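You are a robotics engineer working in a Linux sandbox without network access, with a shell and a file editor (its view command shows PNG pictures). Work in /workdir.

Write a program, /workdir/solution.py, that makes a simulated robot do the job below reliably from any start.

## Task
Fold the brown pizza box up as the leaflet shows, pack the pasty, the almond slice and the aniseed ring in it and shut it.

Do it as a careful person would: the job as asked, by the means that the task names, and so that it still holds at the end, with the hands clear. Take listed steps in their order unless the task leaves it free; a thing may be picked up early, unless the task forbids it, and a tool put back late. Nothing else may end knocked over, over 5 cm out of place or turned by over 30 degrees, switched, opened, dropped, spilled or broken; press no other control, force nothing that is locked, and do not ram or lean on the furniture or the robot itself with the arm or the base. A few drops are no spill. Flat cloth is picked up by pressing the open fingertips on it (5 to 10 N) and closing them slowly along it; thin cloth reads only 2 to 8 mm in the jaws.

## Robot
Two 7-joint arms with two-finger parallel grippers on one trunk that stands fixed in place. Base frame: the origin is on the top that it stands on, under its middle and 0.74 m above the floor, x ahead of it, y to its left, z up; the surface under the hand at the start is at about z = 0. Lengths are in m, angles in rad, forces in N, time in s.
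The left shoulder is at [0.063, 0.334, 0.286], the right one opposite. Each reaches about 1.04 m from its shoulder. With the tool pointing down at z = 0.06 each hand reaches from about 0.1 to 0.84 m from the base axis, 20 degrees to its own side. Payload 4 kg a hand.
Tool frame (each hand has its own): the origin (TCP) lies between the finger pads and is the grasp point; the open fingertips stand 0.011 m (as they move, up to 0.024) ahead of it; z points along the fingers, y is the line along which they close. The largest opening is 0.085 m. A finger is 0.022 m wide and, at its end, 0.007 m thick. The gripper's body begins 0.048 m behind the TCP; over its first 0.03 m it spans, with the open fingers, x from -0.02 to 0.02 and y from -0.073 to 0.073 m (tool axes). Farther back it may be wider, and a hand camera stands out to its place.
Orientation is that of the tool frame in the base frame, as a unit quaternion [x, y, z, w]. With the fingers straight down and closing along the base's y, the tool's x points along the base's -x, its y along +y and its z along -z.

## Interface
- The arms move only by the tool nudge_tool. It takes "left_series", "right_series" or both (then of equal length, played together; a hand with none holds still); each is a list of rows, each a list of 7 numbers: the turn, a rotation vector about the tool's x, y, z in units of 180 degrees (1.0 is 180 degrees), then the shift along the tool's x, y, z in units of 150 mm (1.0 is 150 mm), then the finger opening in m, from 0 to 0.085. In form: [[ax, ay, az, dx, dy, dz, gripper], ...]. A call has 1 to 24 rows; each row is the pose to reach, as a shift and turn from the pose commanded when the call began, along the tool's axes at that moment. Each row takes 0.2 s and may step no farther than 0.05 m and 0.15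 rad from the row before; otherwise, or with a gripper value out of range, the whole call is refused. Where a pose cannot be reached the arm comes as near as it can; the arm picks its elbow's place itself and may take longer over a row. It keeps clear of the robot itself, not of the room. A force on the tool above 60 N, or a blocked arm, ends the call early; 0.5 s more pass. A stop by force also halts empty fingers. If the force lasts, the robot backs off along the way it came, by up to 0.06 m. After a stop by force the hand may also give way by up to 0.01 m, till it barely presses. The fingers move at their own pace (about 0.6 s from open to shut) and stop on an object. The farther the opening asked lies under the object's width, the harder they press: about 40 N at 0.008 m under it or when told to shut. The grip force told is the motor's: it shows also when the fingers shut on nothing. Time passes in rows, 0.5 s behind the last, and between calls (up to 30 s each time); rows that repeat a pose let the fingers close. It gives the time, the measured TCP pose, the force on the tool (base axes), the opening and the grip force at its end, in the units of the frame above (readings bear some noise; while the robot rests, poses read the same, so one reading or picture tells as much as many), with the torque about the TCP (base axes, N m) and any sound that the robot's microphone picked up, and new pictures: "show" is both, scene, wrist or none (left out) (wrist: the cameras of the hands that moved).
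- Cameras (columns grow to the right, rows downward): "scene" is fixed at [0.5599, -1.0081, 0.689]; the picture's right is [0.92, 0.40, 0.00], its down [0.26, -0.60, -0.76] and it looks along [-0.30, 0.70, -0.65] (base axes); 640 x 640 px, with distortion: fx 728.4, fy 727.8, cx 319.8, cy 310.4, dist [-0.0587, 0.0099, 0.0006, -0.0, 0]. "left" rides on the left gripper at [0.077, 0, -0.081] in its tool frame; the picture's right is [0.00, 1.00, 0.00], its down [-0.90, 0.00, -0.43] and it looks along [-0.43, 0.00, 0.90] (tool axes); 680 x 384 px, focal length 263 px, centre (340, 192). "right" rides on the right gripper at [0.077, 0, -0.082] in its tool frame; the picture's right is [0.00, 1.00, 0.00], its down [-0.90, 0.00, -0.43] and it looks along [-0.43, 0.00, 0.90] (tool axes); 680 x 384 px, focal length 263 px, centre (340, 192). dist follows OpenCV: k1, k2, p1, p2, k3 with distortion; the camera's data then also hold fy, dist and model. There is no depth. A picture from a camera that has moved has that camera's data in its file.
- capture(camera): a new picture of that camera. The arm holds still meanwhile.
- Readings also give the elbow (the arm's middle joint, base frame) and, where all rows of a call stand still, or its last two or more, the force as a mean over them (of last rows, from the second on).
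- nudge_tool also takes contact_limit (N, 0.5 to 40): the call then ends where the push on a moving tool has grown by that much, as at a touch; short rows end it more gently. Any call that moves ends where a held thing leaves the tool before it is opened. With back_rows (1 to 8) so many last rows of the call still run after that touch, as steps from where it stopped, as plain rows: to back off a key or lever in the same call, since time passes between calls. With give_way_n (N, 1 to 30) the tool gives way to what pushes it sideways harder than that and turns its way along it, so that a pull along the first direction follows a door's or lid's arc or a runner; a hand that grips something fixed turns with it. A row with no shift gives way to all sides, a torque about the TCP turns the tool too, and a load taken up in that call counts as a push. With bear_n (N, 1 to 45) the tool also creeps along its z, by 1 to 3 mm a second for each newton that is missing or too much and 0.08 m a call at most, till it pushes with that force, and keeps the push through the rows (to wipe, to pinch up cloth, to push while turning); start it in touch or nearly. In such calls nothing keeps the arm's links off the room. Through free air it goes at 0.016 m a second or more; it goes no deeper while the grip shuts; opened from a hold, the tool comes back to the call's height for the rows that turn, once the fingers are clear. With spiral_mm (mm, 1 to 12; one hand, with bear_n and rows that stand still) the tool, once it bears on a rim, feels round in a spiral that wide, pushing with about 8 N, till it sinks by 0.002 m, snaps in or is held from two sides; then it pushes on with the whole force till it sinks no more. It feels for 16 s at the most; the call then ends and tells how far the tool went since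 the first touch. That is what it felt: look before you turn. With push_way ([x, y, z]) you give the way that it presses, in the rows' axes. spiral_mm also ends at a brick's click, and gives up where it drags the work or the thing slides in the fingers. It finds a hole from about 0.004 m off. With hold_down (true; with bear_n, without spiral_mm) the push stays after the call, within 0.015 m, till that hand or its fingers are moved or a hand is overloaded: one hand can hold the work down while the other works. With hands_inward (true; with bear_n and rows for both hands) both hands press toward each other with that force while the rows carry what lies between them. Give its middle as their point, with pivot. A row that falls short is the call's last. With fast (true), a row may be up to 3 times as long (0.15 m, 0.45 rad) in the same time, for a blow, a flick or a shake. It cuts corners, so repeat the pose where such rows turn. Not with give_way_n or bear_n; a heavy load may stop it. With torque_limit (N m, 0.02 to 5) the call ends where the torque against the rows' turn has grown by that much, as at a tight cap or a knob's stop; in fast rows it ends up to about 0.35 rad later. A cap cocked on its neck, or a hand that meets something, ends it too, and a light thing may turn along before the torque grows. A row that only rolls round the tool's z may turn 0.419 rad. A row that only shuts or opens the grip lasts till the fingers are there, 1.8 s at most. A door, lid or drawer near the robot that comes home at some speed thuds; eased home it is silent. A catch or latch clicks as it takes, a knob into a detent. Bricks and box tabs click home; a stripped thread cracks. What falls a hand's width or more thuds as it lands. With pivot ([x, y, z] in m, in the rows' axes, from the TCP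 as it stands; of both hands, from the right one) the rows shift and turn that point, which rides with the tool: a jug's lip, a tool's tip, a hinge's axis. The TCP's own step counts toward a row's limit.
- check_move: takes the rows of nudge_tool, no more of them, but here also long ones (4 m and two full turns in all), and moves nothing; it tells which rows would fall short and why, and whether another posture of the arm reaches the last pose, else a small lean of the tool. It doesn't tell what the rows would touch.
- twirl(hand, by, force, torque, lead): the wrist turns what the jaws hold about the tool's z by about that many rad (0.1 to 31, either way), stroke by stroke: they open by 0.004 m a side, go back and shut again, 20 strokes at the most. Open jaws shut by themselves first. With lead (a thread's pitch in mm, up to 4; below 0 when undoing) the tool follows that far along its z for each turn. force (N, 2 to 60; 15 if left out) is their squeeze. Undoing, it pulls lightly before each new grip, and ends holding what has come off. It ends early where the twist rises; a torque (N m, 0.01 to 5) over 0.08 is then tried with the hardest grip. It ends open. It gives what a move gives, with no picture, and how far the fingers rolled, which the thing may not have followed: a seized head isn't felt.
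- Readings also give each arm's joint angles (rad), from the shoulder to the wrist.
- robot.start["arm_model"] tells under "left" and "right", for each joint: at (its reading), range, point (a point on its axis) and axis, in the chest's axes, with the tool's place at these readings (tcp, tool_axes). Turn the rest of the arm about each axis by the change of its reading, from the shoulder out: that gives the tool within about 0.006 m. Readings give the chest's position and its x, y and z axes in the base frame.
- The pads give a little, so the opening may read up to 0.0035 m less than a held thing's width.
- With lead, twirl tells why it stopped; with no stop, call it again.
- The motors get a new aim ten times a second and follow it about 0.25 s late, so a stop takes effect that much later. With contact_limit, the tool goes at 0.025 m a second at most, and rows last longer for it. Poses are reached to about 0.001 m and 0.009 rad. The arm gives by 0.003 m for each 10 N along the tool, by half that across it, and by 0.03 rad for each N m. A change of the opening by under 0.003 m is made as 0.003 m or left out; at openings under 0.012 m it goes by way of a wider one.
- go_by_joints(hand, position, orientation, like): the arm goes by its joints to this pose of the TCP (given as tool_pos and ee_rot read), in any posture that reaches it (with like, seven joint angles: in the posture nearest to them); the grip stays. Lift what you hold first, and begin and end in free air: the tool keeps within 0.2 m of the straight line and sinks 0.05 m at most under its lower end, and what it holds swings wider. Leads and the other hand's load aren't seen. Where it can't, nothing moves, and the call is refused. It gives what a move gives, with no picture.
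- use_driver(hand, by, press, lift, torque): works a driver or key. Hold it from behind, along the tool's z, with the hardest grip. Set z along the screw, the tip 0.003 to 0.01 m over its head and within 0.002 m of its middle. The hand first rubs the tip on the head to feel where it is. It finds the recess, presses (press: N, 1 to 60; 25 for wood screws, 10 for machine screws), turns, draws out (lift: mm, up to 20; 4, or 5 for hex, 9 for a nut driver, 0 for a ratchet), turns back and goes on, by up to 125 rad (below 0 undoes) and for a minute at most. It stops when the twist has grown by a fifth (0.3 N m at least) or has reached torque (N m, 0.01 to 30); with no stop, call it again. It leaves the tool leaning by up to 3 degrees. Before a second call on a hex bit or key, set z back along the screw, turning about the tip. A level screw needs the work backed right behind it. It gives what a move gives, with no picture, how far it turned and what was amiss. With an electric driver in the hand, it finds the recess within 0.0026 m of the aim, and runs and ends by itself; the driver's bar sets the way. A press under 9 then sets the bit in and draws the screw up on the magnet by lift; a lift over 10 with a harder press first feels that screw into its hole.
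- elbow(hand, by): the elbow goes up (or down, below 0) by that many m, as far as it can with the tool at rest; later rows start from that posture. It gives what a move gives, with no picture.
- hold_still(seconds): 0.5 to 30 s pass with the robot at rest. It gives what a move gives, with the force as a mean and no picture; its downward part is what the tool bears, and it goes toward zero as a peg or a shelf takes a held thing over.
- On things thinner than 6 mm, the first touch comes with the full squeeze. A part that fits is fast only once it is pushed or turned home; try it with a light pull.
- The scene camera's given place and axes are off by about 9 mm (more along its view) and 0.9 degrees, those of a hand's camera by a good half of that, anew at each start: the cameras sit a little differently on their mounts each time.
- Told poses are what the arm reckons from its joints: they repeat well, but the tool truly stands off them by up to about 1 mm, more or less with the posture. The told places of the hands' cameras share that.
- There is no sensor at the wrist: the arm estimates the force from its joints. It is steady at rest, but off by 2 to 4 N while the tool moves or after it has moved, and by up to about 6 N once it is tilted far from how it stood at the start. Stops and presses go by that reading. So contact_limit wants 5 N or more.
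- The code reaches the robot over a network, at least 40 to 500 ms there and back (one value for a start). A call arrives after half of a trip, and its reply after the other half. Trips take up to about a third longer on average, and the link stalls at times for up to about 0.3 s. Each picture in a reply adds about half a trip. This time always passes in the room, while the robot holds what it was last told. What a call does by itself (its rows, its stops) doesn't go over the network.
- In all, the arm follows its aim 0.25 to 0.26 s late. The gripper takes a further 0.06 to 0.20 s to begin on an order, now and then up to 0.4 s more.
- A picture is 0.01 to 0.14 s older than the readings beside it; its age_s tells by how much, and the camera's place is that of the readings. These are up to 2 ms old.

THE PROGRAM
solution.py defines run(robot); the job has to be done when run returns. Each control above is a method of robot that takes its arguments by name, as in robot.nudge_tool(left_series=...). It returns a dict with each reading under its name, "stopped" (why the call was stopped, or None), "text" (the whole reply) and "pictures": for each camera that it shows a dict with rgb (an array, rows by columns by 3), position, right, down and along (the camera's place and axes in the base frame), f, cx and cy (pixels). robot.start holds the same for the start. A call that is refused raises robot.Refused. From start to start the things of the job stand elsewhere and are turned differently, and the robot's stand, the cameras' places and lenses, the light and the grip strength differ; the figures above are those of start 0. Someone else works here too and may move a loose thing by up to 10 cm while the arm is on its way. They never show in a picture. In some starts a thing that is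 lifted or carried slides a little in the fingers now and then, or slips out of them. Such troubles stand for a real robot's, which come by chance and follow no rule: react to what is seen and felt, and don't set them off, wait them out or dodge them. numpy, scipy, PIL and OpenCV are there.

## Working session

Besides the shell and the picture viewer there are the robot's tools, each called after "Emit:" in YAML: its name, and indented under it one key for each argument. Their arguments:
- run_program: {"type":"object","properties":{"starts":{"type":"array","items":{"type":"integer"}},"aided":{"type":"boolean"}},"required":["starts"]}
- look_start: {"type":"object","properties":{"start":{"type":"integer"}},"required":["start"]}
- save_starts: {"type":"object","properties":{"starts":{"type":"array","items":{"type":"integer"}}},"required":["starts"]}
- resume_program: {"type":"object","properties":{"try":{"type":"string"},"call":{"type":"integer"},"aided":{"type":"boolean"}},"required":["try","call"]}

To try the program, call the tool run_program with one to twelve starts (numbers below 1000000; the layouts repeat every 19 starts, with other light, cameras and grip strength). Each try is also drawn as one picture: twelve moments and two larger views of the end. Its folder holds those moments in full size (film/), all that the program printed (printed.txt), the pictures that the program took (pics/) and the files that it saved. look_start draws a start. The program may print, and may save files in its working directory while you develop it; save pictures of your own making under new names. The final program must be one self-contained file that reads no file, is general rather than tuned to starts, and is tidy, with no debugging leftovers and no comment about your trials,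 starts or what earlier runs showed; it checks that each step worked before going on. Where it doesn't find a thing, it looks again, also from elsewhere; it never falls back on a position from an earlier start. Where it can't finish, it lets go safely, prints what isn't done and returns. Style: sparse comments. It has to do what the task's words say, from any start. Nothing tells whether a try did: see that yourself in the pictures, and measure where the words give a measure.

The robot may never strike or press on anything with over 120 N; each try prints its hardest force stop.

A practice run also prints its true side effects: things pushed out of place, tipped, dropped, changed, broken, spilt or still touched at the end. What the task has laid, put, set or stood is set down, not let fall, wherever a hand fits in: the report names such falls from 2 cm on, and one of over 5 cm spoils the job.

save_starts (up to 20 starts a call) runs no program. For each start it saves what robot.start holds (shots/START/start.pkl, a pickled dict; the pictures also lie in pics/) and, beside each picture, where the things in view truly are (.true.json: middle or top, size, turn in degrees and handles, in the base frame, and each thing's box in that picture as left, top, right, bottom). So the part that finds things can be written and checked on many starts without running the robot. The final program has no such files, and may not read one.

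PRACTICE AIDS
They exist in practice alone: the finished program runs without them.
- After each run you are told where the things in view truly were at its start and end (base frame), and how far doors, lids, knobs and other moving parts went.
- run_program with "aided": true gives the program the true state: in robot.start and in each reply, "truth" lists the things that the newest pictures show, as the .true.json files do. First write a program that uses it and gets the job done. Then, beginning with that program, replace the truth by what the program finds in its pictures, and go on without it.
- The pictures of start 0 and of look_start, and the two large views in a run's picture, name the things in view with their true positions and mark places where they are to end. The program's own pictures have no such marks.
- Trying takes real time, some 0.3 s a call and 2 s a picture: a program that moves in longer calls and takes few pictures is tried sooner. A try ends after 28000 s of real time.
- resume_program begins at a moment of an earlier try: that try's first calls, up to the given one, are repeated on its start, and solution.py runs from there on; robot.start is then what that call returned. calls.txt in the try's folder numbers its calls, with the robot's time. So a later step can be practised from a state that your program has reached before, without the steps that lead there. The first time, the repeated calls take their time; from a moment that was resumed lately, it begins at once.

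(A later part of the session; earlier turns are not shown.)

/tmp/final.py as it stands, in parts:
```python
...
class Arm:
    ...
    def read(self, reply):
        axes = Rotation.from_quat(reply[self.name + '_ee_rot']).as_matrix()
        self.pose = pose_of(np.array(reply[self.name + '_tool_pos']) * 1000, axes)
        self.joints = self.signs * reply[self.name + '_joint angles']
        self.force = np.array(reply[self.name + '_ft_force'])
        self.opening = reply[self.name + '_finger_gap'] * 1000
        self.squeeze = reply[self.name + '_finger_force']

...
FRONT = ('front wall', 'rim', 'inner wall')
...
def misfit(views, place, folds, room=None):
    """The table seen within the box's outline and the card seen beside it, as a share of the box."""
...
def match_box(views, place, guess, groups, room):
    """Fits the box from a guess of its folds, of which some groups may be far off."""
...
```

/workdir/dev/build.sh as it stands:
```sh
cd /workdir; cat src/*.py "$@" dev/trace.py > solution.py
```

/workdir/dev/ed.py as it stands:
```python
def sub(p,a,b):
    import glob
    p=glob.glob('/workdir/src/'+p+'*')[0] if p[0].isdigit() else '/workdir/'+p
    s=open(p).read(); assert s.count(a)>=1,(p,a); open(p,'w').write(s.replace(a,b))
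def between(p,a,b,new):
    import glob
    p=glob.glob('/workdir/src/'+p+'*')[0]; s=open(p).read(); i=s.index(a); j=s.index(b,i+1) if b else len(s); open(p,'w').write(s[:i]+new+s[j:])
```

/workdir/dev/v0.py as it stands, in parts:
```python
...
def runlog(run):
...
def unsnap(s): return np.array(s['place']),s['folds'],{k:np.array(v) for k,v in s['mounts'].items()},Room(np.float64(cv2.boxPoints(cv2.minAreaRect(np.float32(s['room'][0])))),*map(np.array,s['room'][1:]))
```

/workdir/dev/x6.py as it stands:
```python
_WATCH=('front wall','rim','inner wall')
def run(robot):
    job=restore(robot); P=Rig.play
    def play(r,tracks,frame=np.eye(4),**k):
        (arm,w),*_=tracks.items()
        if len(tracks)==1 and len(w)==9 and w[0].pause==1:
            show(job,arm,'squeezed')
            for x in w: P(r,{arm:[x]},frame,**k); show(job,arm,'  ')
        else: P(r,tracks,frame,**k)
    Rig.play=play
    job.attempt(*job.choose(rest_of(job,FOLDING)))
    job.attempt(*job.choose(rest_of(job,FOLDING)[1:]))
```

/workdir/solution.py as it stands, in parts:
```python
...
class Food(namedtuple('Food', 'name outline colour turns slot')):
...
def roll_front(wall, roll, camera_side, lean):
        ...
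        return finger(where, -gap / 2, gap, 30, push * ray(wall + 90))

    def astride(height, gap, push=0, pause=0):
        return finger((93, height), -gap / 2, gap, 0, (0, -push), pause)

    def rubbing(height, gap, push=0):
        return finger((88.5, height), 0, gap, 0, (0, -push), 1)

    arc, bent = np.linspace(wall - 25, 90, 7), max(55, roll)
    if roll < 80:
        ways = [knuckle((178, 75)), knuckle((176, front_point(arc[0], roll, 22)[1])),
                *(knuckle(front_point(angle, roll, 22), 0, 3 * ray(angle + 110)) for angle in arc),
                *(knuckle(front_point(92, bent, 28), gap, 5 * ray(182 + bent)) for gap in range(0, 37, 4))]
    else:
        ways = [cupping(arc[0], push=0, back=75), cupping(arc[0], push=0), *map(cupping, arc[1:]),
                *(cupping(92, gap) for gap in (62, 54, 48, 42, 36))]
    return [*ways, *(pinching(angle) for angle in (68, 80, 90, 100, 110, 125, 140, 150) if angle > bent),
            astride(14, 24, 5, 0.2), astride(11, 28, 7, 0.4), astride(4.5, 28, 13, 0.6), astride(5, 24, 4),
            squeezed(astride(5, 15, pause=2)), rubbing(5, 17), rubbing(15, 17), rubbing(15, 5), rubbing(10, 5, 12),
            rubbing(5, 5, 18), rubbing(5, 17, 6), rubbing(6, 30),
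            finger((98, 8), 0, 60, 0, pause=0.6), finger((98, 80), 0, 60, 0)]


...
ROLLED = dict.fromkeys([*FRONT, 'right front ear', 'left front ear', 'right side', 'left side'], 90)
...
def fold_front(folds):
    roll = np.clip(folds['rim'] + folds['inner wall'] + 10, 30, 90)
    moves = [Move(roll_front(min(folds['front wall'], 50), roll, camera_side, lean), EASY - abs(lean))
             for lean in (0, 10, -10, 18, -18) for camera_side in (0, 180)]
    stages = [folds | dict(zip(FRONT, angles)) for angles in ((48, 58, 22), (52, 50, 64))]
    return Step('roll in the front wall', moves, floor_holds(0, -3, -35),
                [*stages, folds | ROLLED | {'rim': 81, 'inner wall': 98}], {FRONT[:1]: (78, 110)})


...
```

```bash
cd /workdir; sed -n 1,200p src/60_see.py; cat dev/mr.py
```

```text
# ---------------------------------------------------------------- seeing

TABLE_COLOUR = np.float32([75, 100, 125])
TUCKED = {'ear': 45, 'wing': 70, 'lid': 85, 'flap': 85}  # folded farther, these lie within the walls' outline


class View:
    """A picture, sorted by colour, and where it was taken from."""

    def __init__(self, camera, picture, mounts, robot):
        self.camera, self.mounts = camera, mounts
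        self.told = pose_of(np.array(picture['position']) * 1000,
                            np.column_stack([picture[axis] for axis in ('right', 'down', 'along')]))
        self.focal = np.array([picture['f'], picture.get('fy', picture['f'])])
        self.centre = np.array([picture['cx'], picture['cy']]) - 0.5
        self.distortion = picture.get('dist')
        colours = np.float32(picture['rgb']) + 6
        bluish = (colours[..., 2] > 1.25 * colours[..., 0]) & (colours[..., 1] > 40)
        if bluish.mean() > 0.005:
            colours *= TABLE_COLOUR / np.median(colours[bluish], axis=0)
        red, blue = colours[..., 0], colours[..., 2]
        self.warmth = (red - blue) / (red + blue)
        warmth, self.light = (cv2.GaussianBlur(image, (0, 0), 0.8) for image in (self.warmth, colours.mean(-1)))
        self.hidden = self.cover(solid_corners(solid) for solid in robot
                                 if clearance(self.told[None, :3, 3], 0, [solid]) > 0)
        lit = (self.light > 30) & ~self.hidden
        self.blue, self.brown = lit & (warmth < -0.12), lit & (warmth > 0.11)
        self.card = self.brown & (warmth < 0.27)
        self.white = lit & (self.light > 110) & (abs(warmth) < 0.09)

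    @property
    def pose(self):
        mount = self.mounts[self.camera]
        return self.told @ pose_of(mount[:3], Rotation.from_rotvec(np.radians(mount[3:])).as_matrix())

    def pixels(self, points):
        pose = self.pose
        local = (points - pose[:3, 3]) @ pose[:3, :3]
        slope = np.clip(local[..., :2] / np.maximum(local[..., 2:], 1), -60, 60)
        if self.distortion is not None:
            k1, k2, p1, p2, k3 = self.distortion
            square = np.minimum((slope ** 2).sum(-1, keepdims=True), 1)
            slope = (slope * (1 + square * (k1 + square * (k2 + square * k3)) + 2 * slope @ [[p2], [p1]])
                     + square * [p2, p1])
        return slope * self.focal + self.centre

    def cover(self, bodies):
        """The pixels covered by convex bodies, each given by its corners."""
        mask, pose = np.zeros(self.warmth.shape, np.uint8), self.pose
        for corners in bodies:
            depth = (corners - pose[:3, 3]) @ pose[:3, 2:3] - 10
            ahead, behind = np.nonzero((depth > 0) & (depth.T < 0))
            cuts = (corners[behind] * depth[ahead] - corners[ahead] * depth[behind]) / (depth[ahead] - depth[behind])
            if len(corners := np.vstack([corners[depth[:, 0] > 0], cuts])):
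                cv2.fillConvexPoly(mask, cv2.convexHull(np.int32(16 * self.pixels(corners))), 1, shift=4)
        return mask > 0

    def over_table(self, room, margin):
        """The pixels that look at the table, past the leaflet and the robot."""
        rows, columns = np.indices(self.warmth.shape)
        rays = np.dstack([(np.dstack([columns, rows]) - self.centre) / self.focal, 1 + 0 * rows]) @ self.pose[:3, :3].T
        ground = self.pose[:3, 3] + rays * self.pose[2, 3] / np.maximum(-rays[..., 2:], 0.01)
        leaflet = self.cover([solid_corners(leaflet_solid(room.leaflet), 12)])
        return (room.inside(ground) > margin) & ~leaflet & ~self.hidden

    def card_on_table(self, room):
        return self.card & self.over_table(room, 15) & ~self.cover([solid_corners(board_solid(room.board))])


def sample(image, pixels, order=0):
    return ndimage.map_coordinates(image, [pixels[..., 1], pixels[..., 0]], np.float32, order)


def grid_around(place, reach, steps):
    axes = [centre + step * np.arange(-(far // step), far // step + 1)
            for centre, far, step in zip(place, reach, steps)]
    return np.stack(np.meshgrid(*axes, indexing='ij'), -1)


def collect(places, probes):
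    """What the points that go with a thing collect from their images, with the thing at some places."""
    return sum(sample(image, view.pixels(carried(on_table(places), points))).mean(-1) for view, image, points in probes)


def search(near, reach, probes, count=18):
    """The place where a thing's probes collect the most, and how much."""
    def narrow(place, steps):
        grid = grid_around(place, 1.7 * steps, steps / 3)
        scores = collect(grid, probes)
        best = grid[scores >= scores.max() - 1e-6]
        place = best[norm(best - np.median(best, 0)).argmin()]
        return narrow(place, steps / 3) if steps[0] > 2 else (place, scores.max())

    steps = np.divide(reach, count)
    grid = grid_around(near, reach, steps)
    scores = ndimage.gaussian_filter(np.array([collect(places, probes) for places in grid]), 0.5)
    peaks = scores == ndimage.maximum_filter(scores, 5)
    return max((narrow(place, steps) for place in grid[peaks][np.argsort(-scores[peaks])[:6]]),
               key=lambda found: found[1])


def track(place, probes):
    """Where a thing stands now: where it stood, unless it is plainly seen elsewhere."""
    found, score = search(place, (120, 120, 30), probes, 6)
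    return found if score > max(1.3, collect(place, probes) + 0.8) else place


def box_cover(view, place, folds):
    return view.cover(carried(on_table(place), corners) for corners in box_corners(folds).values())


def search_box(views, near, reach, folds):
    corners = box_corners(folds)
    card = np.vstack([0.8 * c[:len(c) // 2] + 0.2 * c.mean(0) for c in corners.values()])
    hull = cv2.convexHull(np.float32(np.vstack(list(corners.values()))[:, :2]))[:, 0]
    beside = np.array([[*(p + 28 * p / norm(p)), 0] for a, b in zip(hull, np.roll(hull, 1, 0))
                       for p in np.linspace(a, b, int(norm(b - a) / 50) + 1, endpoint=False)])
    return search(near, reach, [probe for view in views for probe in (
        (view, 1.0 * view.card - view.blue, card), (view, 1.0 * view.blue - view.card, beside))])[0]


def board_probes(views, place, folds):
    probes = []
    for view in views:
        box = box_cover(view, place, folds)
        wood, ground = 1.0 * (view.brown & ~box), 1.0 * (view.blue | box & view.brown)
        probes += [(view, wood - ground - view.white, rectangle(52, 124, 12, 30)),
                   (view, ground - wood, rectangle(65, 138, 6, 30))]
    return probes


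def leaflet_probes(views, place, folds):
    face = leaflet_solid((0, 0, 0)).pose @ pose_of(-100 * Y, turn(X, 90))
    probes = []
    for view in views:
        ground = 1.0 * (view.blue | box_cover(view, place, folds) & view.brown)
        probes += [(view, image, carried(face, np.vstack([rectangle(210 + m, 148 + m, 0, 70) for m in margins])))
                   for image, margins in ((view.white - 2 * ground, (-8, -30)), (ground - view.white / 2, (8, 30)))]
    return probes


def search_food(view, food, near, reach, level, room):
    """Where a pastry lies at a level near a point, be it in the light or in shade, and its score."""
    def found(light):
        image = (food.colour(warmth, light) - 0.5) * view.over_table(room, -25)
        return search((*near[:2], 0), (reach, reach, 180), [
            (view, sign * image, food.outline(-sign * margin) + level * Z) for sign in (1, -1) for margin in (2, 7)])

    warmth = cv2.GaussianBlur(view.warmth, (0, 0), 0.8)
    return max(found(view.light), found(1.35 * view.light), key=lambda result: result[1])


def search_room(views, place):
    """The table's outline, the board and the leaflet, seen round the flat blank."""
    cells = grid_around(place * [1, 1, 0], (1200, 1200, 0), (6, 6, 1))[:, :, 0]
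    votes = sum(sample(1.0 * view.blue - view.brown, view.pixels(cells)) for view in views if view.camera != 'scene')
    blue = ndimage.binary_opening(votes > 0, iterations=3)
    patches = ndimage.label(blue | (norm(cells[..., :2] - place[:2]) < 250))[0]
    top = cells[blue & (patches == patches[len(cells) // 2, len(cells) // 2])]
    if len(top) < 3000:
        return None
    table = cv2.boxPoints(cv2.minAreaRect(np.float32(top[:, :2])))
    leaflet, leaflet_score = search(place, (600, 600, 180), leaflet_probes(views, place, {}))
    board, board_score = search(place, (600, 600, 90), board_probes(views, place, {}))
    return Room(np.float64(table), board, leaflet) if min(board_score, leaflet_score) > 0.8 else None


def outline_marks(view, place, folds, reach):
    """Points of the box's silhouette, each with the card's edge seen near it and its normal."""
    poses = {name: on_table(place) @ pose for name, pose in panel_poses(folds).items()}
    bodies = {name: carried(pose, prism(PANELS[name].outline, CARD)) for name, pose in poses.items()}
    covered = view.cover(bodies.values())
    offsets = np.arange(-reach - 2.5, reach + 3, 0.5)
    marks = []
    for name, pose in poses.items():
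        eye = (view.pose[:3, 3] - pose[:3, 3]) @ pose[:3, :3]
        outline = PANELS[name].outline
        for a, b in zip(outline, np.roll(outline, -1, 0)):
            count, along = int(norm(b - a) / 4) - 1, np.r_[b - a, 0] / norm(b - a)
            if count < 1:
                continue
            facing = (eye[:2] - a) @ [along[1], -along[0]] > 0
            points = np.c_[np.linspace(a, b, count + 2)[1:-1], np.full(count, CARD * (facing != (eye[2] > 0)))]
            pixels = view.pixels(carried(pose, points))
            normals = (view.pixels(carried(pose, points + along)) - pixels)[:, ::-1] * [1, -1]
            outward = np.sign(((pixels - view.pixels(bodies[name].mean(0))) * normals).sum(1))
            normals *= (outward / (norm(normals) + 1e-9))[:, None]
            line = pixels[:, None] + offsets[:, None] * normals[:, None]
            warmth = sample(view.warmth, line, 1)
            fall = (warmth[:, 4:-6] - warmth[:, 6:-4]) * (
                sample(view.brown, line[:, :-10]) * sample(view.blue, line[:, 10:]))
            for i in np.flatnonzero((fall.max(1) > 0.06) & (sample(covered, pixels + 3.5 * normals) == 0)):
                k = fall[i].argmax()
                ramp = warmth[i, k:k + 11]
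                share = np.clip((ramp - ramp[-1]) / max(ramp[0] - ramp[-1], 0.1), 0, 1)
                marks.append((name, points[i], line[i, k] + (share.sum() - 0.5) / 2 * normals[i], normals[i]))
    return marks


def fit_box(views, place, folds, doubts, cameras=(), reaches=(12, 6, 3)):
# re-run measures offline with all the pictures taken in them: mr.py RUN:N ... ; draws the two worst views of each
exec(open('/workdir/dev/v0.py').read())
out=[]
_mf=misfit; LAST=[0]; _fb=fit_box
def fit_box(*a): LAST[0]=_fb(*a); return LAST[0]
for arg in sys.argv[1:]:
    run,n=arg.split(':')
    log,snaps,rv=runlog(run); i=[i for i,s in enumerate(snaps) if s['tag']=='measure' and s['n']<=int(n)][-1]; s=snaps[i]
    place0,folds0,M,room=unsnap(s); changed=[tuple(n) for n in s['names']]
    end=snaps[i+1]['pics']-(snaps[i+1].get('views') or 0) if i+1<len(snaps) else 10**6
    allv=rv(s['pics']-s['views'],end,M); folds0=(s.get("guesses") or [folds0])[0]
    for n in sorted({s['views'],len(allv)}):
        views=allv[:n]; ok=match_box(views,place0,folds0,changed,room); place,folds,doubt=LAST[0]
        print(arg,s['n'],n,bool(ok),place,f'doubt {doubt:.2f} misfit {misfit(views,place,folds):.3f} {misfit(views,place,folds,room):.3f}',[round(float(misfit([v],place,folds,room)),3) for v in views])
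    print('   true',s['true'][0],{k:(round(folds[k]),round(t['now'])) for k,t in s['true'][1].items() if k in folds and abs(t['now']-folds[k])>3})
    for v in sorted(views,key=lambda v:-np.nan_to_num(misfit([v],place,folds,room),posinf=0)*v.brown[box_cover(v,place,folds)].sum())[:2]:
        im=draw(v,place,folds,1); c=box_cover(v,place,folds)
        im[v.blue&ndimage.binary_erosion(c,iterations=4)]=(255,0,255); im[v.card_on_table(room)&~ndimage.binary_dilation(c,iterations=4)]=(0,0,255)
        if v.camera=='scene': im=cv2.getRectSubPix(im,(680,384),tuple(v.pixels(carried(on_table(place),np.array([[0,60,30.]])))[0]))
        out.append(cv2.resize(im,None,fx=.75,fy=.75,interpolation=cv2.INTER_AREA))
cv2.imwrite('/tmp/o.png',np.vstack([np.hstack(out[i:i+2]) for i in range(0,len(out),2)]))
```

```bash
cd /workdir; sed -n 200,290p src/60_see.py; cat dev/v0.py
```

```text
def fit_box(views, place, folds, doubts, cameras=(), reaches=(12, 6, 3)):
    """Fits the place, the doubtful folds and the named cameras' mounts to the box's outline.

    Gives the place, the folds and the doubt that is left about the place.
    """
    mounts, order = views[0].mounts, list(PANELS)
    guess = np.r_[place, [folds.get(name, 0) for name in doubts], np.zeros(6 * len(cameras))]
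    spread = np.r_[20, 20, 10, list(doubts.values()), [5, 5, 5, 0.6, 0.6, 0.6] * len(cameras)]

    def unpack(values):
        mounts.update(zip(cameras, values[3 + len(doubts):].reshape(-1, 6)))
        return values[:3], {**folds, **dict(zip(doubts, values[3:]))}

    def misses(values):
        place, folds = unpack(values)
        poses = on_table(place) @ np.array(list(panel_poses(folds).values()))
        miss = np.concatenate([[]] + [
            ((view.pixels(carried(poses[panels], points[:, None])[:, 0]) - edges) * normals).sum(1)
            for view, panels, points, edges, normals in found])
        return np.r_[np.sign(miss) * np.sqrt(np.log1p((4 * miss / reach) ** 2)), (values - guess) / spread,
                     np.minimum(0, np.cumsum([folds.get(name, 0) for name in HINGED_LID]))]

    values = np.concatenate([guess[:3 + len(doubts)], *(mounts[camera] for camera in cameras)])
    for reach in reaches:
        found = []
        for view in views:
            if marks := outline_marks(view, *unpack(values), reach):
                names, *rest = zip(*marks)
                found.append((view, [order.index(name) for name in names], *map(np.array, rest)))
        result = optimize.least_squares(misses, values, x_scale=spread, max_nfev=25, ftol=1e-4)
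        values = result.x
    left = np.sqrt(np.diag(np.linalg.inv(result.jac.T @ result.jac)))
    return *unpack(values), max(left[0], left[1], 3 * left[2])


def fit_blank(views, near):
    """Fits the flat blank, which looks much the same end for end, and the cameras' mounts."""
    def fitted(guess):
        mounts = views[0].mounts
        mounts.update({camera: np.zeros(6) for camera in mounts})
        place, _, doubt = fit_box(views, guess, {}, {}, list(mounts), (20, 16, 8, 4))
        return misfit(views, place, {}), doubt, place

    place = search_box(views, near, (300, 300, 180), {})
    turned = search_box(views, place + (*157 * ray(place[2] + 90), 180), (50, 50, 20), {})
    return fitted(min(place, turned, key=lambda guess: fitted(guess)[0]))


def scan_folds(views, place, folds, groups, room):
    """Tries groups of folds over their whole range, for what covers the card and no table."""
    evidence = [1.0 * view.card_on_table(room) - view.blue for view in views]
    for names in [*groups] * min(len(groups), 2):
        ranges = [range(0, 91, 15) if name == 'back wall' else range(-42 if 'ear' in name else 0, 120, 6)
                  for name in names]
        angles = np.array([[folds[name] for name in names], *itertools.product(*ranges)])
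        scores = np.array([sum(image[box_cover(view, place, folds | dict(zip(names, some)))].sum()
                               for view, image in zip(views, evidence)) for some in angles])
        bias = (2 + 0.0003 * np.ptp(scores)) * norm(angles - angles[0])
        folds = folds | dict(zip(names, angles[(scores - bias).argmax()]))
    return folds


def misfit(views, place, folds, room=None):
    """The table seen within the box's outline and the card seen beside it, as a share of the box."""
    wrong = right = 0
    for view in views:
        covered = box_cover(view, place, folds)
        right += view.brown[covered].sum()
        wrong += view.blue[ndimage.binary_erosion(covered, iterations=4)].sum()
        if room:
            wrong += view.card_on_table(room)[~ndimage.binary_dilation(covered, iterations=4)].sum()
    return wrong / right if right else np.inf


def match_box(views, place, guess, groups, room):
    """Fits the box from a guess of its folds, of which some groups may be far off."""
    def fitted(place, folds):
        doubts = {name: 4 for name, angle in folds.items() if angle not in (0, 90)}
        doubts |= {name: 20 for names in groups for name in names}
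        tucked = [name for name, angle in folds.items() if angle > TUCKED.get(name.split()[-1], 180)]
        return fit_box(views, place, folds, {name: doubts[name] for name in doubts if name not in tucked})

    place, folds, doubt = fitted(place, guess)
    return fitted(place, scan_folds(views, place, guess, groups, room)) if groups else (place, folds, doubt)


import sys,pickle,time,glob,json
sys.path.insert(0,'/workdir/dev')
exec(''.join(open(f).read() for f in sorted(glob.glob('/workdir/src/*.py'))))
from maps import T
np.set_printoptions(precision=2,suppress=True,linewidth=200)
def pl(t): return np.array([t['centre'][0]*1e3,t['centre'][1]*1e3,t['yaw']])
def mounts0(): return {k:np.zeros(6) for k in ('left','right','scene')}
def loadview(f,M,S=[]):
    j=json.load(open(f[:-4]+'.json')); j['rgb']=cv2.imread(f)[...,::-1]; v=View(f.split('_')[-1][:-4],j,M,ROBOT_BODY+S); v.rgb=j['rgb']; v.f=f; return v
def draw(v,place,folds,k=2):
    im=cv2.resize(v.rgb[...,::-1],None,fx=k,fy=k,interpolation=cv2.INTER_CUBIC)
    for c in box_corners(folds).values(): cv2.polylines(im,[np.int32(16*((v.pixels(carried(on_table(place),c[len(c)//2:]))+.5)*k-.5))],1,(0,255,0),1,cv2.LINE_AA,4)
    return im
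ARMS=[Arm(h,pickle.load(open('/workdir/shots/0/start.pkl','rb'))) for h in ('left','right')]
def runlog(run):
    d=glob.glob(f'/workdir/runs/{run}*')[0] if '_' not in run else '/workdir/runs/'+run
    log,snaps=pickle.load(open(d+'/log.pkl','rb')); caps=[l for l in log if l['call']=='capture']; F=sorted(glob.glob(d+'/pics/*.png'),key=lambda f:int(f.split('/')[-1].split('_')[0]))[-len(caps):]
    def views(a,b,M):
        V=[]
        for f,c in zip(F[a:b],caps[a:b]):
            for l in [l for l in log[:c['n']] if 'left_joint angles' in l and l['n']<c['n']][-1:]:
                for arm in ARMS: arm.read(l)
            V.append(loadview(f,M,[s for arm in ARMS for s in arm.solids]))
        for v,l in zip(V,caps[a:b]): v.told=l['told']; v.n=l['n']; v.truth=l['truth']
        return V
    return log,snaps,views
def unsnap(s): return np.array(s['place']),s['folds'],{k:np.array(v) for k,v in s['mounts'].items()},Room(np.float64(cv2.boxPoints(cv2.minAreaRect(np.float32(s['room'][0])))),*map(np.array,s['room'][1:]))
```

```bash
cd /workdir; cat > dev/rm.py <<'E'
# roll-step measures again, each guess, with and without the inner wall searched
exec(open('/workdir/dev/v0.py').read())
for run in sys.argv[1:]:
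    log,snaps,rv=runlog(run)
    for i,s in enumerate(snaps):
        if s['tag']=='measure' and len(s.get('guesses') or [])==4 and s['names'] and tuple(s['names'][0])==FRONT[:1]:
            place0,folds0,M,room=unsnap(s); views=rv(s['pics']-s['views'],s['pics'],M)
            print(run,s['n'],len(views),'true',[round(s['true'][1][k]['now']) for k in FRONT if k in s['true'][1]])
            for groups in ([FRONT[:1]],[FRONT[:1],FRONT[2:]]):
                o=''
                for g in s['guesses']:
                    p,f,d=match_box(views,place0,g,groups,room)
                    o+=f" | {'/'.join(f'{g[k]:.0f}' for k in FRONT)}>{'/'.join(f'{f[k]:.0f}' for k in FRONT)} {misfit(views,p,f,room):.3f}"
                print('  ',len(groups),o,flush=True)
E
OMP_NUM_THREADS=1 timeout 550 python dev/rm.py 061_start53 061_start38 061_start45 2>&1 | head -50
```

```text
061_start53 190 3 true [52, 41, 11]
   1  | 52/50/64>52/47/54 0.029 | 48/58/22>52/49/19 0.006 | 38/10/9>56/30/13 0.008 | 90/81/98>53/85/103 0.033
   2  | 52/50/64>51/49/11 0.003 | 48/58/22>51/50/11 0.003 | 38/10/9>57/26/16 0.008 | 90/81/98>53/74/-22 0.002
061_start53 195 2 true [52, 41, 11]
   1  | 52/50/64>51/46/61 0.004 | 48/58/22>51/46/8 0.000 | 90/81/98>50/56/105 0.005 | 38/10/9>54/38/14 0.000
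   2  | 52/50/64>51/47/6 0.000 | 48/58/22>51/49/4 0.000 | 90/81/98>50/55/131 0.004 | 38/10/9>54/36/16 0.000
061_start53 281 3 true [52, 41, 69]
   1  | 90/81/98>53/57/94 0.000 | 52/50/64>54/54/57 0.000 | 48/58/22>54/57/20 0.000 | 53/38/54>54/43/53 0.000
   2  | 90/81/98>53/58/131 0.000 | 52/50/64>54/56/54 0.000 | 48/58/22>54/57/53 0.000 | 53/38/54>54/44/67 0.000
061_start53 286 2 true [52, 41, 69]
   1  | 52/50/64>53/55/59 0.000 | 48/58/22>53/59/27 0.000 | 53/38/54>53/54/52 0.000 | 90/81/98>53/60/103 0.000
   2  | 52/50/64>53/57/44 0.000 | 48/58/22>53/58/36 0.000 | 53/38/54>53/55/48 0.000 | 90/81/98>53/61/129 0.000
061_start53 310 3 true [52, 41, 71]
   1  | 90/81/98>54/58/94 0.000 | 52/50/64>54/56/57 0.000 | 48/58/22>54/58/20 0.000 | 54/56/57>54/57/56 0.000
   2  | 90/81/98>54/59/131 0.000 | 52/50/64>54/57/56 0.000 | 48/58/22>54/57/55 0.000 | 54/56/57>54/57/56 0.000
061_start53 315 2 true [52, 41, 71]
   1  | 52/50/64>53/57/59 0.000 | 48/58/22>53/62/25 0.000 | 54/56/57>53/59/53 0.000 | 90/81/98>53/59/102 0.000
   2  | 52/50/64>53/59/44 0.000 | 48/58/22>53/61/33 0.000 | 54/56/57>53/60/39 0.000 | 90/81/98>53/62/128 0.000
061_start53 339 3 true [52, 41, 71]
   1  | 90/81/98>54/77/98 0.001 | 52/50/64>54/42/59 0.000 | 48/58/22>54/44/23 0.001 | 54/56/57>54/51/58 0.000
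   2  | 90/81/98>54/76/30 0.000 | 52/50/64>54/42/67 0.000 | 48/58/22>54/56/53 0.000 | 54/56/57>54/54/55 0.000
061_start53 344 2 true [52, 41, 71]
   1  | 52/50/64>54/50/61 0.000 | 48/58/22>54/55/30 0.000 | 54/56/57>54/52/56 0.000 | 90/81/98>53/65/101 0.000
   2  | 52/50/64>54/51/50 0.000 | 48/58/22>54/53/43 0.000 | 54/56/57>54/52/47 0.000 | 90/81/98>53/59/130 0.000
061_start53 368 3 true [52, 41, 71]
   1  | 90/81/98>54/78/98 0.000 | 52/50/64>54/39/65 0.000 | 48/58/22>54/58/24 0.000 | 54/49/61>54/44/54 0.000
   2  | 90/81/98>54/78/31 0.000 | 52/50/64>54/38/76 0.000 | 48/58/22>54/56/57 0.000 | 54/49/61>54/46/37 0.000
061_start53 373 2 true [52, 41, 71]
   1  | 52/50/64>53/56/60 0.000 | 48/58/22>53/60/26 0.000 | 54/49/61>53/56/56 0.000 | 90/81/98>53/60/102 0.000
   2  | 52/50/64>53/58/41 0.000 | 48/58/22>53/60/34 0.000 | 54/49/61>53/58/41 0.000 | 90/81/98>53/61/128 0.000
061_start53 397 3 true [52, 41, 71]
   1  | 90/81/98>54/73/95 0.003 | 52/50/64>53/63/55 0.002 | 48/58/22>54/59/25 0.006 | 52/69/48>54/75/40 0.002
   2  | 90/81/98>54/77/37 0.003 | 52/50/64>53/72/43 0.002 | 48/58/22>54/74/40 0.002 | 52/69/48>54/76/38 0.002
061_start53 402 2 true [41, 71]
   1  | 52/50/64>54/58/62 0.000 | 48/58/22>54/62/25 0.000 | 52/69/48>54/62/45 0.000 | 90/81/98>54/58/103 0.000
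   2  | 52/50/64>54/60/35 0.000 | 48/58/22>54/62/31 0.000 | 52/69/48>54/63/31 0.000 | 90/81/98>53/61/128 0.000
061_start38 189 3 true [89, 84, 94]
   1  | 90/81/98>98/84/98 0.000 | 52/50/64>98/61/60 0.000 | 48/58/22>99/61/22 0.000 | 37/23/-1>115/25/1 0.007
   2  | 90/81/98>98/84/98 0.000 | 52/50/64>98/53/81 0.000 | 48/58/22>99/61/28 0.000 | 37/23/-1>107/24/27 0.000
061_start45 202 3 true [89, 82, 96]
   1  | 90/81/98>91/68/101 0.000 | 52/50/64>92/71/59 0.000 | 48/58/22>93/70/22 0.000 | 32/25/6>119/25/7 0.000
   2  | 90/81/98>91/71/118 0.000 | 52/50/64>92/72/33 0.000 | 48/58/22>93/70/22 0.000 | 32/25/6>102/37/23 0.000
```

```bash
cd /workdir; timeout 100 python - <<'E'
exec(open('/workdir/dev/ed.py').read())
sub('45',"""[*stages, folds | ROLLED | {'rim': 81, 'inner wall': 98}], {FRONT[:1]: (78, 110)})""","""[*stages, folds | ROLLED | {'rim': 81, 'inner wall': 98}],
                {FRONT[:1]: (78, 110), FRONT[2:]: (0, 180)})""")
sub('40',"""    arc, bent = np.linspace(wall - 25, 90, 7), max(55, roll)
""","""    arc, bent, nip = np.linspace(wall - 25, 90, 7), max(55, roll), 5 if roll < 80 else 0
""")
sub('40',"""rubbing(15, 17), rubbing(15, 5), rubbing(10, 5, 12),
            rubbing(5, 5, 18), rubbing(5, 17, 6), rubbing(6, 30),""","""rubbing(15, 17), rubbing(15, nip),
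            rubbing(10, nip, 12), rubbing(5, nip, 23 - nip), rubbing(5, 17, 6), rubbing(6, 30),""")
E
timeout 200 python dev/resume.py 061_start53 286 dev/x6.py; tail -3 solution.py
```

```text
    try: _run(spy)
    except Exception: spy.say(_tb.format_exc()[-700:])
    _pk.dump((spy.log,spy.snaps),open('log.pkl','wb'))
```

Emit:
resume_program:
  try: "061_start53"
  call: 286
  aided: true

```text
start 53: the program ran to its end; ended at 768 s after 31 calls; force stops 0; side effects: none; picture: runs/062_start53/film.png
truly, at the start (base frame, m): brown pizza box middle [0.306, -0.419, 0.002], turned 51.0 degrees; pasty middle [0.619, -0.518, 0.023], turned 136.0 degrees; brown pizza box inside top [0.305, -0.418, 0.003], turned 51.0 degrees; almond slice middle [0.56, -0.577, 0.023], turned 136.0 degrees; aniseed ring middle [0.5, -0.638, 0.022], turned 136.0 degrees; brown pizza box leaflet middle [0.468, -0.113, 0.133], turned -52.0 degrees; brown pizza box wall top middle [0.41, -0.502, 0.002], turned to 0.0 degrees (shut 90.0, open 0.0); brown pizza box inner wall middle [0.427, -0.516, 0.002], turned to 0.0 degrees (shut 90.0, open 0.0); brown pizza box front wall middle [0.393, -0.488, 0.002], turned to -0.0 degrees (shut 90.0, open 0.0); brown pizza box right front ear middle [0.459, -0.407, 0.002], turned to 0.0 degrees (shut 90.0, open 0.0); baking board middle [0.56, -0.577, 0.006], turned 136.0 degrees; brown pizza box left front ear middle [0.328, -0.571, 0.002], turned to 0.0 degrees (shut 90.0, open 0.0); brown pizza box right side middle [0.372, -0.337, 0.002], turned to 0.0 degrees (shut 90.0, open 0.0); brown pizza box left side middle [0.24, -0.502, 0.002], turned to 0.0 degrees (shut 90.0, open 0.0); brown pizza box right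 lid wing middle [0.195, -0.207, 0.002], turned to 0.0 degrees (shut 90.0, open 0.0); brown pizza box right back ear middle [0.286, -0.268, 0.002], turned to 0.0 degrees (shut 90.0, open 0.0)
truly, at the end (base frame, m): brown pizza box middle [0.267, -0.479, 0.002], turned 4.0 degrees; pasty middle [0.619, -0.518, 0.023], turned 136.0 degrees; brown pizza box inside top [0.267, -0.477, 0.003], turned 4.0 degrees; almond slice middle [0.56, -0.577, 0.023], turned 136.0 degrees; aniseed ring middle [0.5, -0.638, 0.022], turned 136.0 degrees; brown pizza box left back ear middle [0.196, -0.392, 0.021], turned to 83.3 degrees (shut 90.0, open 0.0); brown pizza box left side middle [0.181, -0.484, 0.021], turned to 89.5 degrees (shut 90.0, open 0.0); brown pizza box right back ear middle [0.326, -0.384, 0.02], turned to 83.6 degrees (shut 90.0, open 0.0); brown pizza box back wall middle [0.26, -0.368, 0.002], turned to 0.3 degrees (shut 90.0, open 0.0); brown pizza box inner wall middle [0.274, -0.575, 0.043], turned to 70.7 degrees (shut 90.0, open 0.0); brown pizza box right side middle [0.354, -0.473, 0.021], turned to 89.7 degrees (shut 90.0, open 0.0); brown pizza box left front ear middle [0.21, -0.572, 0.021], turned to 86.4 degrees (shut 90.0, open 0.0); brown pizza box wall top middle [0.275, -0.593, 0.035], turned to 41.2 degrees (shut 90.0, open 0.0); brown pizza box left lid wing middle [0.156, -0.267, 0.002], turned to 0.2 degrees (shut 90.0, open 0.0); brown pizza box lid middle [0.253, -0.263, 0.002], turned to -0.3 degrees (shut 90.0, open 0.0); brown pizza box front wall middle [0.274, -0.582, 0.017], turned to 52.4 degrees (shut 90.0, open 0.0)
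truly, parts that move: brown pizza box wall top turns from 90 (shut) to 0 (open) degrees: 0 at the start, 0 to 73.1 on the way, 41.2 at the end; brown pizza box inner wall turns from 90 (shut) to 0 (open) degrees: 0 at the start, 0 to 119.5 on the way, 70.7 at the end; brown pizza box front wall turns from 90 (shut) to 0 (open) degrees: -0 at the start, -0 to 90.7 on the way, 52.4 at the end; brown pizza box right front ear turns from 90 (shut) to 0 (open) degrees: 0 at the start, -71.6 to 147.7 on the way, 86.5 at the end; brown pizza box left front ear turns from 90 (shut) to 0 (open) degrees: 0 at the start, -68 to 144.8 on the way, 86.4 at the end; brown pizza box right side turns from 90 (shut) to 0 (open) degrees: 0 at the start, 0 to 158.4 on the way, 89.7 at the end; brown pizza box left side turns from 90 (shut) to 0 (open) degrees: 0 at the start, 0 to 157.3 on the way, 89.5 at the end; brown pizza box right lid wing turns from 90 (shut) to 0 (open) degrees: 0 at the start, 0 to 0.2 on the way, 0.2 at the end
```

```bash
cd /workdir; cut -c1-200 runs/062_start53/trace.txt | head -30
```

```text
#286 0s RESUME
#286 0s STEP roll in the front wall r:at[   0. -160.] tilt9@-90 cam0 l:at[ 0. 50.] tilt38@90 cam-90 g9.2 g9.2
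#299 737s squeezed [ -0.6 -88.3   3.2] F [-0.4 -4.8 -5. ] g9.2/26 iw=119 wt=60 fw=91
#300 738s    [ -1.  -85.    4.3] F [-0.4  0.5 -0.7] g17.8/2 iw=108 wt=59 fw=89
#301 740s    [ -1.  -85.2  14.3] F [-2.2  3.7 -0.5] g17.8/2 iw=107 wt=56 fw=88
#302 742s    [ -0.8 -88.2  14.5] F [-3.5 -1.2  0.3] g9.2/31 iw=120 wt=60 fw=91
#303 744s    [ -0.7 -88.2  14.3] F [-4.   0.2 20.6] g9.2/30 iw=119 wt=61 fw=91
#304 746s    [ -0.2 -88.2  10.8] F [-3.   1.5 37.5] g9.2/31 iw=115 wt=65 fw=90
#305 748s    [ -0.9 -86.    2.5] F [-1.   3.   0.1] g17.8/1 iw=107 wt=61 fw=89
#306 750s    [  0.1 -86.7   5.2] F [-2.2  2.5  0.1] g30.7/1 iw=100 wt=57 fw=87
#307 751s    [ -0.1 -97.3   8.2] F [-0.4  2.1  1.2] g60.3/1 iw=94 wt=54 fw=85
#308 753s    [ -0.2 -97.8  80.4] F [-1.5  0.9  0.3] g59.9/0 iw=71 wt=41 fw=52
#312 755s     False [ 267.6 -478.9    3.8] err[ 0.6 -0.4  0. ] fw=54(52) wt=58(41) iw=131(71)
#312 755s   look right 400
#317 767s     False [ 268.  -478.4    3.8] err[1.  0.1 0.1] fw=53 wt=57(41) iw=48(71)
#317 767s   EXC in attempt Failed('could not roll in the front wall')
#317 767s Traceback (most recent call last):
  File "solution.py", line 2001, in run
    try: _run(spy)
         ~~~~^^^^^
  File "solution.py", line 1907, in run
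    job.attempt(*job.choose(rest_of(job,FOLDING)))
    ~~~~~~~~~~~^^^^^^^^^^^^^^^^^^^^^^^^^^^^^^^^^^^
  File "solution.py", line 1946, in g
    try: r=f(job,*a,**k)
           ~^^^^^^^^^^^^
  File "solution.py", line 1748, in attempt
    raise Failed('could not ' + step.name)
<run_path>.Failed: could not roll in the front wall
```

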